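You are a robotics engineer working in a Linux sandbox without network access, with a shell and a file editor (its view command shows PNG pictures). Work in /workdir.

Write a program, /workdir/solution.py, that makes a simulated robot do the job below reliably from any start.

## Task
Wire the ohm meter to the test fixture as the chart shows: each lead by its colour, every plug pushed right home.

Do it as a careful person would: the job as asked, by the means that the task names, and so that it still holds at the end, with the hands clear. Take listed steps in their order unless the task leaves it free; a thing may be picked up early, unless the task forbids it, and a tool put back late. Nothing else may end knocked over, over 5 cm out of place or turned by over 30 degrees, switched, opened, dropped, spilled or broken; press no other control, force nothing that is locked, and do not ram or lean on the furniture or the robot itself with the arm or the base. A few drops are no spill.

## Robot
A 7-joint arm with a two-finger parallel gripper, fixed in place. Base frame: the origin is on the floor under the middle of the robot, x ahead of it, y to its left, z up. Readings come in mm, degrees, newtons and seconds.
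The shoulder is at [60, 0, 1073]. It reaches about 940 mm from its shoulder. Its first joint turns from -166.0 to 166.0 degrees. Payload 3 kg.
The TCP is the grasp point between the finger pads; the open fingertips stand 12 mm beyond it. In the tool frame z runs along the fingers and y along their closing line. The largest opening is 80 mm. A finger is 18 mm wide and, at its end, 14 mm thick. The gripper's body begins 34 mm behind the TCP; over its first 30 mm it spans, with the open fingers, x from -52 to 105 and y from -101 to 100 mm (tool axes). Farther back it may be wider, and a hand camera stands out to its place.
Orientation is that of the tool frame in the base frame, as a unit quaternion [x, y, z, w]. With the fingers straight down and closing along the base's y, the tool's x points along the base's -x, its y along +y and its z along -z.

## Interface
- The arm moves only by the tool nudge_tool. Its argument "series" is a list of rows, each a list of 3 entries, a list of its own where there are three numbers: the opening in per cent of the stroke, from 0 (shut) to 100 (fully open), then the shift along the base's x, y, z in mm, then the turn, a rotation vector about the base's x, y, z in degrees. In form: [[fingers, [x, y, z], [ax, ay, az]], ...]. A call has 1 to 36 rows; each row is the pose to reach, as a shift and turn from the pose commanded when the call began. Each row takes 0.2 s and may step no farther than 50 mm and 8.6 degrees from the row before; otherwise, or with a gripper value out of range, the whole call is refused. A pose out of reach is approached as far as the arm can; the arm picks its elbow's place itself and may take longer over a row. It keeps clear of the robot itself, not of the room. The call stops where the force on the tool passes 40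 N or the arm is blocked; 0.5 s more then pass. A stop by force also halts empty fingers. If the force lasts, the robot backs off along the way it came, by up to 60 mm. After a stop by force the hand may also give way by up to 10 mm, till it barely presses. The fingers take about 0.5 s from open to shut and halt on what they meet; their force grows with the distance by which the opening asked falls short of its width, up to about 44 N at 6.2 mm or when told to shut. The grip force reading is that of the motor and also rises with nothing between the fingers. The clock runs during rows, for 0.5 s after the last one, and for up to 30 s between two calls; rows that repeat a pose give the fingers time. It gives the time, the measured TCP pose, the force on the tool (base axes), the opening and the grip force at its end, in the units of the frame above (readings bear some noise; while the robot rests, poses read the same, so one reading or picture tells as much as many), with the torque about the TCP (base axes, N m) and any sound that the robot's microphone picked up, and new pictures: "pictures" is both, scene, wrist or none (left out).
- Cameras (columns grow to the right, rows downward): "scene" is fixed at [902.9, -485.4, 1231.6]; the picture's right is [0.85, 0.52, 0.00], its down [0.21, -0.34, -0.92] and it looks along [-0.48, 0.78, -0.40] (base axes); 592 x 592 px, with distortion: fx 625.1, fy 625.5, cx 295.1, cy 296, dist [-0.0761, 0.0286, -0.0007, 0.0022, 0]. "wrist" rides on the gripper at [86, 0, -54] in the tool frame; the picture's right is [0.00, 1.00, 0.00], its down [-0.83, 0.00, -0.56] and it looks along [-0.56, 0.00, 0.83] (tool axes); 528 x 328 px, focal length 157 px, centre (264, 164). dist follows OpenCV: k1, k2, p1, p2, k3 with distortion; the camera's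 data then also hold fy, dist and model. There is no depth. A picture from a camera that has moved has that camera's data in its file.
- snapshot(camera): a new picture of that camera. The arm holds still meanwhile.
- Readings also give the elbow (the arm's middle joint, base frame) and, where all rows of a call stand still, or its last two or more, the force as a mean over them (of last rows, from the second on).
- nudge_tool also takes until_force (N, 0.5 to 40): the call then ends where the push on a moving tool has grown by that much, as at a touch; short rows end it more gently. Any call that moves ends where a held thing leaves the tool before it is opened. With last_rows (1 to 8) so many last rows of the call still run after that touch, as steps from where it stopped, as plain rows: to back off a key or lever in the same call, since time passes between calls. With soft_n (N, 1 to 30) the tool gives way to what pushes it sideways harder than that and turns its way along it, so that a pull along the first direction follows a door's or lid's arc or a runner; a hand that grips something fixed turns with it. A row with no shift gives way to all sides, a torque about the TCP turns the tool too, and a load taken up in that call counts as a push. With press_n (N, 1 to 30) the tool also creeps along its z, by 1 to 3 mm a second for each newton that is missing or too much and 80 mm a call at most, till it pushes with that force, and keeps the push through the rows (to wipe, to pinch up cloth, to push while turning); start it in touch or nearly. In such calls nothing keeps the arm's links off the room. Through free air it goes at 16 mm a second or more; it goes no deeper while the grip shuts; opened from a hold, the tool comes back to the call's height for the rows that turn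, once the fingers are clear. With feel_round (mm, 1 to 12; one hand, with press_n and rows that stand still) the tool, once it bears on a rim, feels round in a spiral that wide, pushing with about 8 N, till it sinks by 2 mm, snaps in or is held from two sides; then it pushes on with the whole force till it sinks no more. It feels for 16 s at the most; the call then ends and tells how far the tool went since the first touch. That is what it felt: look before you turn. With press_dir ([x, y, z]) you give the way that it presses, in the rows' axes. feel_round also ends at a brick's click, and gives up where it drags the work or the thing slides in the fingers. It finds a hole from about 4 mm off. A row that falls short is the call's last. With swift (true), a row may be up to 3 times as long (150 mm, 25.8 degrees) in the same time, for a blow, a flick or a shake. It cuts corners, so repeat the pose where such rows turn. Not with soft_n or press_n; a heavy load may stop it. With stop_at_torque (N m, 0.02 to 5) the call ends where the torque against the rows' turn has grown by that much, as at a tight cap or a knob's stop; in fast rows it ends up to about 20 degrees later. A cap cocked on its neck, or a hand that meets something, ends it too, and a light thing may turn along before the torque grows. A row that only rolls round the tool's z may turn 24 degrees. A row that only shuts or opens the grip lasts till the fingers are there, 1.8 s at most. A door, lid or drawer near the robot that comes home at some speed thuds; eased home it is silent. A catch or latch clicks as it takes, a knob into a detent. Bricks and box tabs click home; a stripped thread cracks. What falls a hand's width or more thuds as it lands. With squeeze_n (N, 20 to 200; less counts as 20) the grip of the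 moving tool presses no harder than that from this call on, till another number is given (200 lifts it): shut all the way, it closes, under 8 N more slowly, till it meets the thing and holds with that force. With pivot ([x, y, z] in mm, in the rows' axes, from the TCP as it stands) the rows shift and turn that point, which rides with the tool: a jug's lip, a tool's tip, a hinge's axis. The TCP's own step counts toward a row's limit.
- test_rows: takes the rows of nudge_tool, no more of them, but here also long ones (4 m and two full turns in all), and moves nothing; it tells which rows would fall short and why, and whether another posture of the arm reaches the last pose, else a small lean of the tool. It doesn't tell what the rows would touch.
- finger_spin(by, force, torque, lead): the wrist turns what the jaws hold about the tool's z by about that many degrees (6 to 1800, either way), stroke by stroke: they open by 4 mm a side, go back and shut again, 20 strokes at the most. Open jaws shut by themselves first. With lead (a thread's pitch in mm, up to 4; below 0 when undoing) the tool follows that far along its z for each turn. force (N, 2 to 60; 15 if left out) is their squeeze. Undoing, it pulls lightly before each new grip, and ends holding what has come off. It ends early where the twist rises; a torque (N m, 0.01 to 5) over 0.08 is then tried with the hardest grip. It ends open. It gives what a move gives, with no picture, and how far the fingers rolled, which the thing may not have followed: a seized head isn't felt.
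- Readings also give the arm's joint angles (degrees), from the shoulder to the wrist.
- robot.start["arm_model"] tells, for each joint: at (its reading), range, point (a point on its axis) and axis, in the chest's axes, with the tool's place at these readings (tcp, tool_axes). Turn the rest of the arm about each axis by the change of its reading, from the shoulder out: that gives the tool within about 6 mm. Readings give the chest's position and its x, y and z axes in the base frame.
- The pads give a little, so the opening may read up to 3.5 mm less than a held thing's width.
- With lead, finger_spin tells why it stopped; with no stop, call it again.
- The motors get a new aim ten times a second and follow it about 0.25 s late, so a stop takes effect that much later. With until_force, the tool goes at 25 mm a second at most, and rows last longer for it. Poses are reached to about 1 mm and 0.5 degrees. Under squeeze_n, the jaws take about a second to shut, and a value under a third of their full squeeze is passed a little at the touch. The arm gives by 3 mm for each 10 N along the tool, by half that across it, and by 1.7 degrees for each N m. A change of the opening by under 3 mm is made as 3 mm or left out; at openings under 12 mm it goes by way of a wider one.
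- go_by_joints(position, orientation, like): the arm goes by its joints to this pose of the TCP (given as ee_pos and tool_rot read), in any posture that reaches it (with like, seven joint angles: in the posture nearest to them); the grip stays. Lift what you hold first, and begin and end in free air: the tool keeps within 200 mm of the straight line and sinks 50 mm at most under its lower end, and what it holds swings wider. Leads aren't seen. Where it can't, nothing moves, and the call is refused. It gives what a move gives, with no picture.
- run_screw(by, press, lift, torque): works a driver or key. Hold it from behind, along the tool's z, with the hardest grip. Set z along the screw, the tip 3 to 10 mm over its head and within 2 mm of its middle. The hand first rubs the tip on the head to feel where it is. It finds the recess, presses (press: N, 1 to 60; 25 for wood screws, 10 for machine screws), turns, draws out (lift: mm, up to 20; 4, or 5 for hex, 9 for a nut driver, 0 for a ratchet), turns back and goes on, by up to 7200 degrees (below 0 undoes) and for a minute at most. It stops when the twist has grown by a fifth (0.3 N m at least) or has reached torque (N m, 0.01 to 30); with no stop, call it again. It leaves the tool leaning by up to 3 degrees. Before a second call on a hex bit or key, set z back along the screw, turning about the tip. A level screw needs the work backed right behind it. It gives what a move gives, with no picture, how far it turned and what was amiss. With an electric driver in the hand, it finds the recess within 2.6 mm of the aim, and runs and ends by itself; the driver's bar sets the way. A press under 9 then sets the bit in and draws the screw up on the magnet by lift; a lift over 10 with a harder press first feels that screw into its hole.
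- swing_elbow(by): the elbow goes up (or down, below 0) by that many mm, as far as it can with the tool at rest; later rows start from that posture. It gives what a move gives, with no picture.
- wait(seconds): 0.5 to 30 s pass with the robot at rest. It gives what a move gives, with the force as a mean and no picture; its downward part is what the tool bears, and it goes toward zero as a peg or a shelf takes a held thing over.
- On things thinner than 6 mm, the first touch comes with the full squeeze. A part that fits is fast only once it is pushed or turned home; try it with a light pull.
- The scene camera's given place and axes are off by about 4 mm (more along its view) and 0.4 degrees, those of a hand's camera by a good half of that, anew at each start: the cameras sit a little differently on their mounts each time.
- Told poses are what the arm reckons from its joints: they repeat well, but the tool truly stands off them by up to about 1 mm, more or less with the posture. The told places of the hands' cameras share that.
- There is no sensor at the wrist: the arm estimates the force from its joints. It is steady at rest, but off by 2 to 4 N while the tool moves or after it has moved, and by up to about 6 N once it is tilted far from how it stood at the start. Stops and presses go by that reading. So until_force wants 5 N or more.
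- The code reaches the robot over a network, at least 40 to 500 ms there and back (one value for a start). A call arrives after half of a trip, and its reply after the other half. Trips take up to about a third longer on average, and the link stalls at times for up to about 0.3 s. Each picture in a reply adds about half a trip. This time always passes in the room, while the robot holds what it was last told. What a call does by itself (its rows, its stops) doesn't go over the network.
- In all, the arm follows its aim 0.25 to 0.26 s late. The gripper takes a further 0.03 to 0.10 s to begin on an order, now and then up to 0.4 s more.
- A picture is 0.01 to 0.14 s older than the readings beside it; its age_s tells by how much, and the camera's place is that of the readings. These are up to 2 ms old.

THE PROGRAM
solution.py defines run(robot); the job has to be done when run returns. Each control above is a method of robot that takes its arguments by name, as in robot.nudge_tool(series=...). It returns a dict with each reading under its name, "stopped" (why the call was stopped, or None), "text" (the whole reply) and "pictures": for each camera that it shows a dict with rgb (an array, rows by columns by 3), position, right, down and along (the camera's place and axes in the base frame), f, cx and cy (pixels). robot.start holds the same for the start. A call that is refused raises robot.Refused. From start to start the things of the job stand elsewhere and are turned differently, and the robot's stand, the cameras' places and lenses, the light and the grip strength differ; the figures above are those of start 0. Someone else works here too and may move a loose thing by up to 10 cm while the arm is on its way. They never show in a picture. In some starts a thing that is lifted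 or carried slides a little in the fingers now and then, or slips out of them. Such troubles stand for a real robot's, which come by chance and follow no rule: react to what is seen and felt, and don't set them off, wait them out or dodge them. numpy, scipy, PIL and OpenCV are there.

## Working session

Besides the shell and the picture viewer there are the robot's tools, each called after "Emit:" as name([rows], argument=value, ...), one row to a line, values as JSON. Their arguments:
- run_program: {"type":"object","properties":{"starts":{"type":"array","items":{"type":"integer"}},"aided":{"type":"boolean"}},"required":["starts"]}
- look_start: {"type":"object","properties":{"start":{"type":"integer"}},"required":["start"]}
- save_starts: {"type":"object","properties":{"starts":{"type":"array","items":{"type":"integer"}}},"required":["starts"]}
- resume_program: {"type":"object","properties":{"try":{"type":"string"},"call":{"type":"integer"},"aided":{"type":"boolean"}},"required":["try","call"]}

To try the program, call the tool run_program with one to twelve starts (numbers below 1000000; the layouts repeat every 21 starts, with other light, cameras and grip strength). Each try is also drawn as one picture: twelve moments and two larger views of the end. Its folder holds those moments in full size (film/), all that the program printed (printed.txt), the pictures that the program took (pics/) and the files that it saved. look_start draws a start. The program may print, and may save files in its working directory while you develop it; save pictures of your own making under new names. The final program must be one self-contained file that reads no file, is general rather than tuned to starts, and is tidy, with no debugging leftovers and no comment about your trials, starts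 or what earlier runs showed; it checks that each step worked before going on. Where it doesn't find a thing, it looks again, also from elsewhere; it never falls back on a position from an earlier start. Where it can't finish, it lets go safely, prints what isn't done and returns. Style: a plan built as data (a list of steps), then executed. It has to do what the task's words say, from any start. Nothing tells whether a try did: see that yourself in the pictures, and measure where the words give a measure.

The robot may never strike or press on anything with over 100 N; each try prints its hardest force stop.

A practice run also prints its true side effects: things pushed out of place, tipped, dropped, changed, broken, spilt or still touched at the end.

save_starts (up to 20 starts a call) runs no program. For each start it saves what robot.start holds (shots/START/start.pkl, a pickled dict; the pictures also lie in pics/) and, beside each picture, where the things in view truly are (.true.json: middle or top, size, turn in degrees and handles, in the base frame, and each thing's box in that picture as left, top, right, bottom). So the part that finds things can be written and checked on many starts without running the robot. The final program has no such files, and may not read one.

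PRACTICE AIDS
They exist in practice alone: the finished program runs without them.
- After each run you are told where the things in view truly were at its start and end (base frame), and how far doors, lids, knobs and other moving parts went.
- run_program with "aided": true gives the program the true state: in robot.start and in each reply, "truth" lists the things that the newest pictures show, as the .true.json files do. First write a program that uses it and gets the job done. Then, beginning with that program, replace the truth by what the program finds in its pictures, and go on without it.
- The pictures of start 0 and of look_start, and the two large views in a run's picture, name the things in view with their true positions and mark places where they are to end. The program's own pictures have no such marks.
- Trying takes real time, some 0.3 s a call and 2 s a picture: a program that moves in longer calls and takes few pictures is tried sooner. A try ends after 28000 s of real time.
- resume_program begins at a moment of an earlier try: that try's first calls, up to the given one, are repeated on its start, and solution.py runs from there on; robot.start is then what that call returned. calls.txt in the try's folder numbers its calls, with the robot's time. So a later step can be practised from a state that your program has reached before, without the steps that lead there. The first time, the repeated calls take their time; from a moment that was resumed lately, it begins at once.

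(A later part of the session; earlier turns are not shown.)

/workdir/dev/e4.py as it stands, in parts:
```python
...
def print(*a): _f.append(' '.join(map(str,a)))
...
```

```bash
cd /workdir && cat src/c_leads.py; grep -n "^def \|^class \|    def " src/b_view.py; sed -n '/^class Sheet/,/^def /p' src/b_view.py | head -40
```

```text
# ---------------------------------------------------------------- leads in pictures

HUES = {"red": (1.0, 0.68), "yellow": (46.0, 0.74), "green": (133.0, 0.55), "blue": (223.0, 0.61)}
MISFITS = {"black": 0.16}


def tints_of(view, grey):
    """For each lead's colour, how much of each pixel it covers. grey is the table's colour in this picture."""
    image = view.rgb / np.asarray(grey, np.float32)
    hue, bright = cv2.cvtColor(image, cv2.COLOR_RGB2HSV)[..., 0], image.max(-1)
    saturation = (bright - image.min(-1)) / np.maximum(bright, 0.3)
    tints = {colour: np.clip((saturation / full - 0.15) / 0.7, 0, 1) * np.clip((26 - abs(wrap(hue - own))) / 8, 0, 1)
             for colour, (own, full) in HUES.items()}
    around = np.minimum(cv2.morphologyEx(cv2.GaussianBlur(bright, (0, 0), 1), cv2.MORPH_CLOSE, np.ones((29, 29))), 1.2)
    dark = np.clip((0.82 - bright / np.maximum(around, 0.55)) / 0.36, 0, 1)
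    tints["black"] = dark * np.clip((0.3 - saturation) / 0.12, 0, 1)
    return {colour: tint.astype(np.float32) for colour, tint in tints.items()}


class Plug:
    """middle is that of the barrel, axis points toward the pin."""

    def __init__(self, colour, middle, axis, misfit=1.0):
        self.colour, self.middle, self.axis, self.misfit = colour, np.array(middle, float), unit(axis), misfit

    @property
    def heading(self):
        return heading_of(self.axis)

    @property
    def tip(self):
        return self.middle + (BARREL_HALF + PIN_LENGTH) * self.axis

    def moved(self, rotation, shift):
        return Plug(self.colour, rotation @ self.middle + shift, rotation @ self.axis, self.misfit)

    def depth_in_outline(self, view, pixels):
        """How many pixels deep these pixels lie in the outline of the barrel and its strain relief."""
        side = unit(np.cross(self.axis, self.middle - view.place))
        angles = np.radians(np.arange(0, 360, 15.0))
        ring = np.outer(np.cos(angles), side) + np.outer(np.sin(angles), np.cross(self.axis, side))
        ends = view.pixel(self.middle + np.outer([-BARREL_HALF, BARREL_HALF], self.axis))
        normals = towards(heading_of(ends[1] - ends[0]) + np.degrees(angles))[:, :2]
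        along, depths = pixels @ normals.T, []
        for part in (((BARREL_HALF, BARREL_RADIUS), (-BARREL_HALF, BARREL_RADIUS)),
                     ((-BARREL_HALF + 1, 3.8), (-BARREL_HALF - RELIEF_LENGTH - 4, CORD_RADIUS))):
            rims = np.vstack([self.middle + s * self.axis + radius * ring for s, radius in part])
            depths.append(((view.pixel(rims) @ normals.T).max(0) - along).min(1))
        return np.maximum(*depths)


def fit_plug(guess, views, pose_of, spread):
    """Fits pose_of(x), with x about 0 give or take spread, to the plug's colour in the views."""
    x = np.zeros(len(spread) + 1)
    for _ in range(2):
        plug, data = pose_of(x[:-1]), []
        for view in views:
            ends = plug.middle + np.outer([-BARREL_HALF - RELIEF_LENGTH + 6, BARREL_HALF], plug.axis)
            near = view.hull((ends[:, None] + 7.5 * corners((-1, 1), (-1, 1), (-1, 1))).reshape(-1, 3), 1)
            rows, columns = np.nonzero(near & view.usable)
            pixels = np.column_stack([columns, rows]).astype(float)
            others = sum(view.tints[c][rows, columns] for c in HUES if c != guess.colour)
            keep = (others < 0.25) & (plug.depth_in_outline(view, pixels) > -4) if len(rows) else rows > 0
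            if keep.sum() > 60:
                data.append((view, pixels[keep], view.tints[guess.colour][rows, columns][keep]))
        if not data:
            return Plug(guess.colour, guess.middle, guess.axis)

        def misses(x):
            trial = pose_of(x[:-1])
            cover = [np.clip(0.5 + (trial.depth_in_outline(v, p) + x[-1]) / 2.0, 0, 1) - t for v, p, t in data]
            return np.concatenate(cover + [0.3 * x[:-1] / spread, 0.3 * x[-1:] / 0.3])

        result = optimize.least_squares(misses, x, loss="soft_l1", f_scale=0.3, diff_step=None, max_nfev=15,
                                        jac=lambda x: slopes(misses, x))
        x = result.x
    plug = pose_of(x[:-1])
    plug.misfit = float(np.abs(result.fun[:-len(x)]).mean())
    return plug


def slopes(function, x, step=0.05):
    base = function(x)
    return np.column_stack([(function(x + d) - base) / step for d in step * np.eye(len(x))])


def fit_lying_plug(guess, views, free):
    """A plug that lies about level; free is how many mm it may be off the guessed height."""
    def pose_of(x):
        axis = towards(guess.heading + x[3]) + UP * np.tan(np.radians(x[4]))
        return Plug(guess.colour, guess.middle + x[:3], axis)
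    return fit_plug(guess, views, pose_of, np.array([8.0, 8.0, free, 20.0, 2.0 * free]))


def loose_barrel_end(view, plug):
    """How far ahead of where plug has it a barrel ends that lies on the table between the open fingers, or None."""
    along, across = np.arange(-27, 24, 0.5), np.outer(np.arange(-11, 12), np.cross(UP, plug.axis))
    cover = view.read(view.tints[plug.colour] * view.open, plug.middle + (BARREL_HALF + along)[:, None, None] * plug.axis + across)
    thick = ndimage.binary_opening(ndimage.uniform_filter1d(cover, 9, axis=1).max(1) > 0.62, np.ones(9))
    ends = along[:-1][thick[:-1] & ~thick[1:]]
    return float(ends[0]) if len(ends) else None


def barrel_end(view, plug):
    """How far ahead of where plug has it the front end of a held barrel shows, or None."""
    along = np.arange(-7.5, 17, 0.2)
    beside_pin = np.outer([-4.0, -3.2, 3.2, 4.0], np.cross(unit(plug.middle - view.place), plug.axis))
    profile = view.read(np.log(view.rgb + 0.1), plug.middle + (BARREL_HALF + along)[:, None, None] * plug.axis + beside_pin)
    slope = np.linalg.norm(ndimage.gaussian_filter1d(profile, 3.5, axis=0, order=1), axis=-1).mean(1) / 0.2
    edges = along[(slope == ndimage.maximum_filter1d(slope, 15)) & (slope > max(0.15, 0.45 * slope.max()))]
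    return float(edges[0]) if len(edges) else None


def standing_height(view, socket, colour):
    """How far a plug stands over its socket, seen from the side. None where no such plug shows.

    The barrel's foot tells unless a cord lies there, else its shoulder; with both hidden the answer is 0.
    """
    side, levels, own = unit(np.cross(socket - view.place, UP)), np.arange(-6, 53, 0.2), view.tints[colour]
    middle = (levels > 8) & (levels < 27)

    def face(*across):
        bulge = np.sqrt(np.clip(BARREL_RADIUS ** 2 - np.square(across), 0, None))
        return socket + levels[:, None, None] * UP + np.outer(across, side) + np.outer(bulge, np.cross(side, UP))

    shift = max(np.outer(np.arange(-3, 3.1, 0.25), side),
                key=lambda s: view.read(own, face(-4.8, 4.8, -7.2, 7.2)[middle] + s).mean(0) @ [1, 1, -1, -1])
    places = face(-4.8, 4.8, 0, -3, 3) + shift
    painted = view.read(own, places[middle]).mean(1) > 0.4
    if painted.mean() < 0.3:
        return None
    image = view.read(np.log(view.rgb + 0.1), places)
    unlike = np.linalg.norm(image - np.median(image[middle][painted], 0), axis=-1)
    slope = ndimage.gaussian_filter1d(unlike, 4, axis=0, order=1) / 0.2
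    foot = levels[np.argmin(slope[:, 2:].mean(1) * (levels < 19))]
    others = np.maximum.reduce([view.tints[c] for c in COLOURS if c != colour])
    in_front = view.read(others, places[(levels > foot - 3) & (levels < foot)]).mean()
    beside = view.read(own, face(-9, 9)[(levels > foot + 1) & (levels < foot + 3.5)] + shift).mean(0).max()
    if max(in_front, beside) < 0.2:
        return float(foot)
    below, above = (np.roll(ndimage.uniform_filter1d(unlike, 10, axis=0), step, 0) for step in (13, -13))
    notched = np.clip(1.3 - np.maximum(below, above[:, 2:3]) / (0.35 * above + 0.15), 0, 1)
    shoulder = np.sqrt(np.maximum(slope, 0) * notched)[:, :2].mean(1) * (levels > 27)
    return float(levels[shoulder.argmax()] - 2 * BARREL_HALF + 0.5) if shoulder.max() > 0.47 else 0.0


def barrel_shapes(colour, cover, sheet):
    """Guesses at plugs in a level map of a colour: thick stretches with a cord at one end only, the best first."""
    def patch(along, across):
        return corners(along, across, (0,))

    parts = [(patch((-10, -5, 0, 5, 10), (-3.5,)), 1), (patch((-10, -5, 0, 5, 10), (3.5,)), 1),
             (patch((-9, 0, 9), (-11, 11)), -0.5), (patch((22, 26, 30), (-4, 4)), -0.6),
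             (patch((-21, -25, -30), (0,)), 0.3), (patch((-27, -31), (-7, 7)), -0.2)]
    headings = np.arange(0, 360, 6.0)
    frames = np.stack([towards(headings), towards(headings + 90), np.tile(UP, (len(headings), 1))], 1)
    thick = cv2.GaussianBlur(cover, (0, 0), 4 * sheet.scale)
    rows, columns = np.nonzero((thick == ndimage.maximum_filter(thick, int(15 * sheet.scale))) & (thick > 0.5))
    found = []
    for i in np.argsort(-thick[rows, columns])[:14]:
        middles = sheet.place([columns[i], rows[i]]) + corners(np.arange(-12, 13, 2), np.arange(-12, 13, 2), (0,))
        means = [read_at(cover, sheet.pixel(middles[:, None, None] + (points @ frames)[None])).mean(-1) * weight
                 for points, weight in parts]
        score = np.minimum(means[0], means[1]) + sum(means[2:])
        m, h = np.unravel_index(score.argmax(), score.shape)
        found.append((score[m, h], Plug(colour, middles[m], towards(headings[h]))))
    guesses = []
    for score, plug in sorted(found, key=lambda f: -f[0]):
        if score > 0.6 and all(np.linalg.norm(plug.middle - other.middle) > 11 for other in guesses):
            guesses.append(plug)
    return guesses


3:class Sheet:
6:    def __init__(self, centre, heading, half_length, half_width, scale=1.0):
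12:    def place(self, pixel):
16:    def pixel(self, place):
20:    def places(self):
25:def read_at(image, pixels, outside=0.0):
35:class View:
38:    def __init__(self, reply, mount):
49:    def remount(self, mount):
53:    def pixel(self, places):
57:    def ray(self, pixels):
61:    def on_level(self, pixels, z):
65:    def hull(self, places, grow=0):
71:    def past_the_hand(self, width):
80:    def read(self, image, places, outside=0.0):
83:    def shows(self, places):
87:def fingers_middle(views):
92:    def likeness(shift):
100:def where_the_colours_are(picture, level):
114:class Box:
117:    def __init__(self, middle, heading):
121:    def axes(self):
125:    def sockets(self):
128:    def corners(self, grow=0.0):
133:    def distance(self, places):
141:def find_rows(view, level):
170:def centre_of_disc(view, guess):
195:def find_again(view, box, lighter):
211:def adjust(boxes, sightings, sideways=0.0):
226:    def misses(x):
class Sheet:
    """A level grid of pixels in the room; its columns run along heading, its rows to the left of that."""

    def __init__(self, centre, heading, half_length, half_width, scale=1.0):
        self.centre, self.heading, self.scale = np.array(centre, float), heading, scale
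        self.across, self.left = towards(heading), towards(heading + 90)
        self.middle = np.array([round(half_length * scale), round(half_width * scale)])
        self.shape = (2 * self.middle[1] + 1, 2 * self.middle[0] + 1)

    def place(self, pixel):
        offset = (np.asarray(pixel, float) - self.middle) / self.scale
        return self.centre + offset[..., :1] * self.across + offset[..., 1:] * self.left

    def pixel(self, place):
        offset = np.asarray(place, float) - self.centre
        return np.stack([offset @ self.across, offset @ self.left], -1) * self.scale + self.middle

    def places(self):
        rows, columns = np.indices(self.shape)
        return self.place(np.stack([columns, rows], -1))


def read_at(image, pixels, outside=0.0):
```

```bash
cd /workdir && grep -h "lay False" runs/014_*/dbg.txt | cut -c1-130; grep -hc "^lay" runs/014_*/dbg.txt | paste -sd+ | bc; python3 - <<'E'
import glob,re,collections
c=collections.Counter()
for f in glob.glob('/workdir/runs/01[34]_start*/dbg.txt'):
    for l in open(f):
        m=re.match(r'H \S+ (\S+) T(\S+)',l)
        if m:
            t=m.group(2); t='?' if t.startswith('?') else abs(int(t))
            h=m.group(1); h='None' if h=='None' else 'ok' if float(h)<=1.35 else 'hi%d'%round(float(h))
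            c[(t if t=='?' else min(t,3),h)]+=1
print(c)
E
cat dev/ed.py
```

```text
Counter({(0, 'ok'): 635, ('?', 'None'): 38, (1, 'ok'): 12, (0, 'hi3'): 5, (0, 'hi4'): 5, (0, 'None'): 3, (3, 'ok'): 3, (0, 'hi1'): 3, (0, 'hi5'): 2, (0, 'hi2'): 2, (3, 'hi7'): 1, (0, 'hi6'): 1})
class Ed:
    def __init__(s,p): s.p='/workdir/src/'+p; s.t=open(s.p).read()
    def rep(s,a,b):
        assert s.t.count(a)==1,(s.t.count(a),a[:70]); s.t=s.t.replace(a,b)
    def between(s,a,b,new):
        i=s.t.index(a); j=s.t.index(b,i+1) if b else len(s.t); s.t=s.t[:i]+new+s.t[j:]
    def __enter__(s): return s
    def __exit__(s,e,*a):
        if e is None: open(s.p,'w').write(s.t)bash: bc: command not found
```

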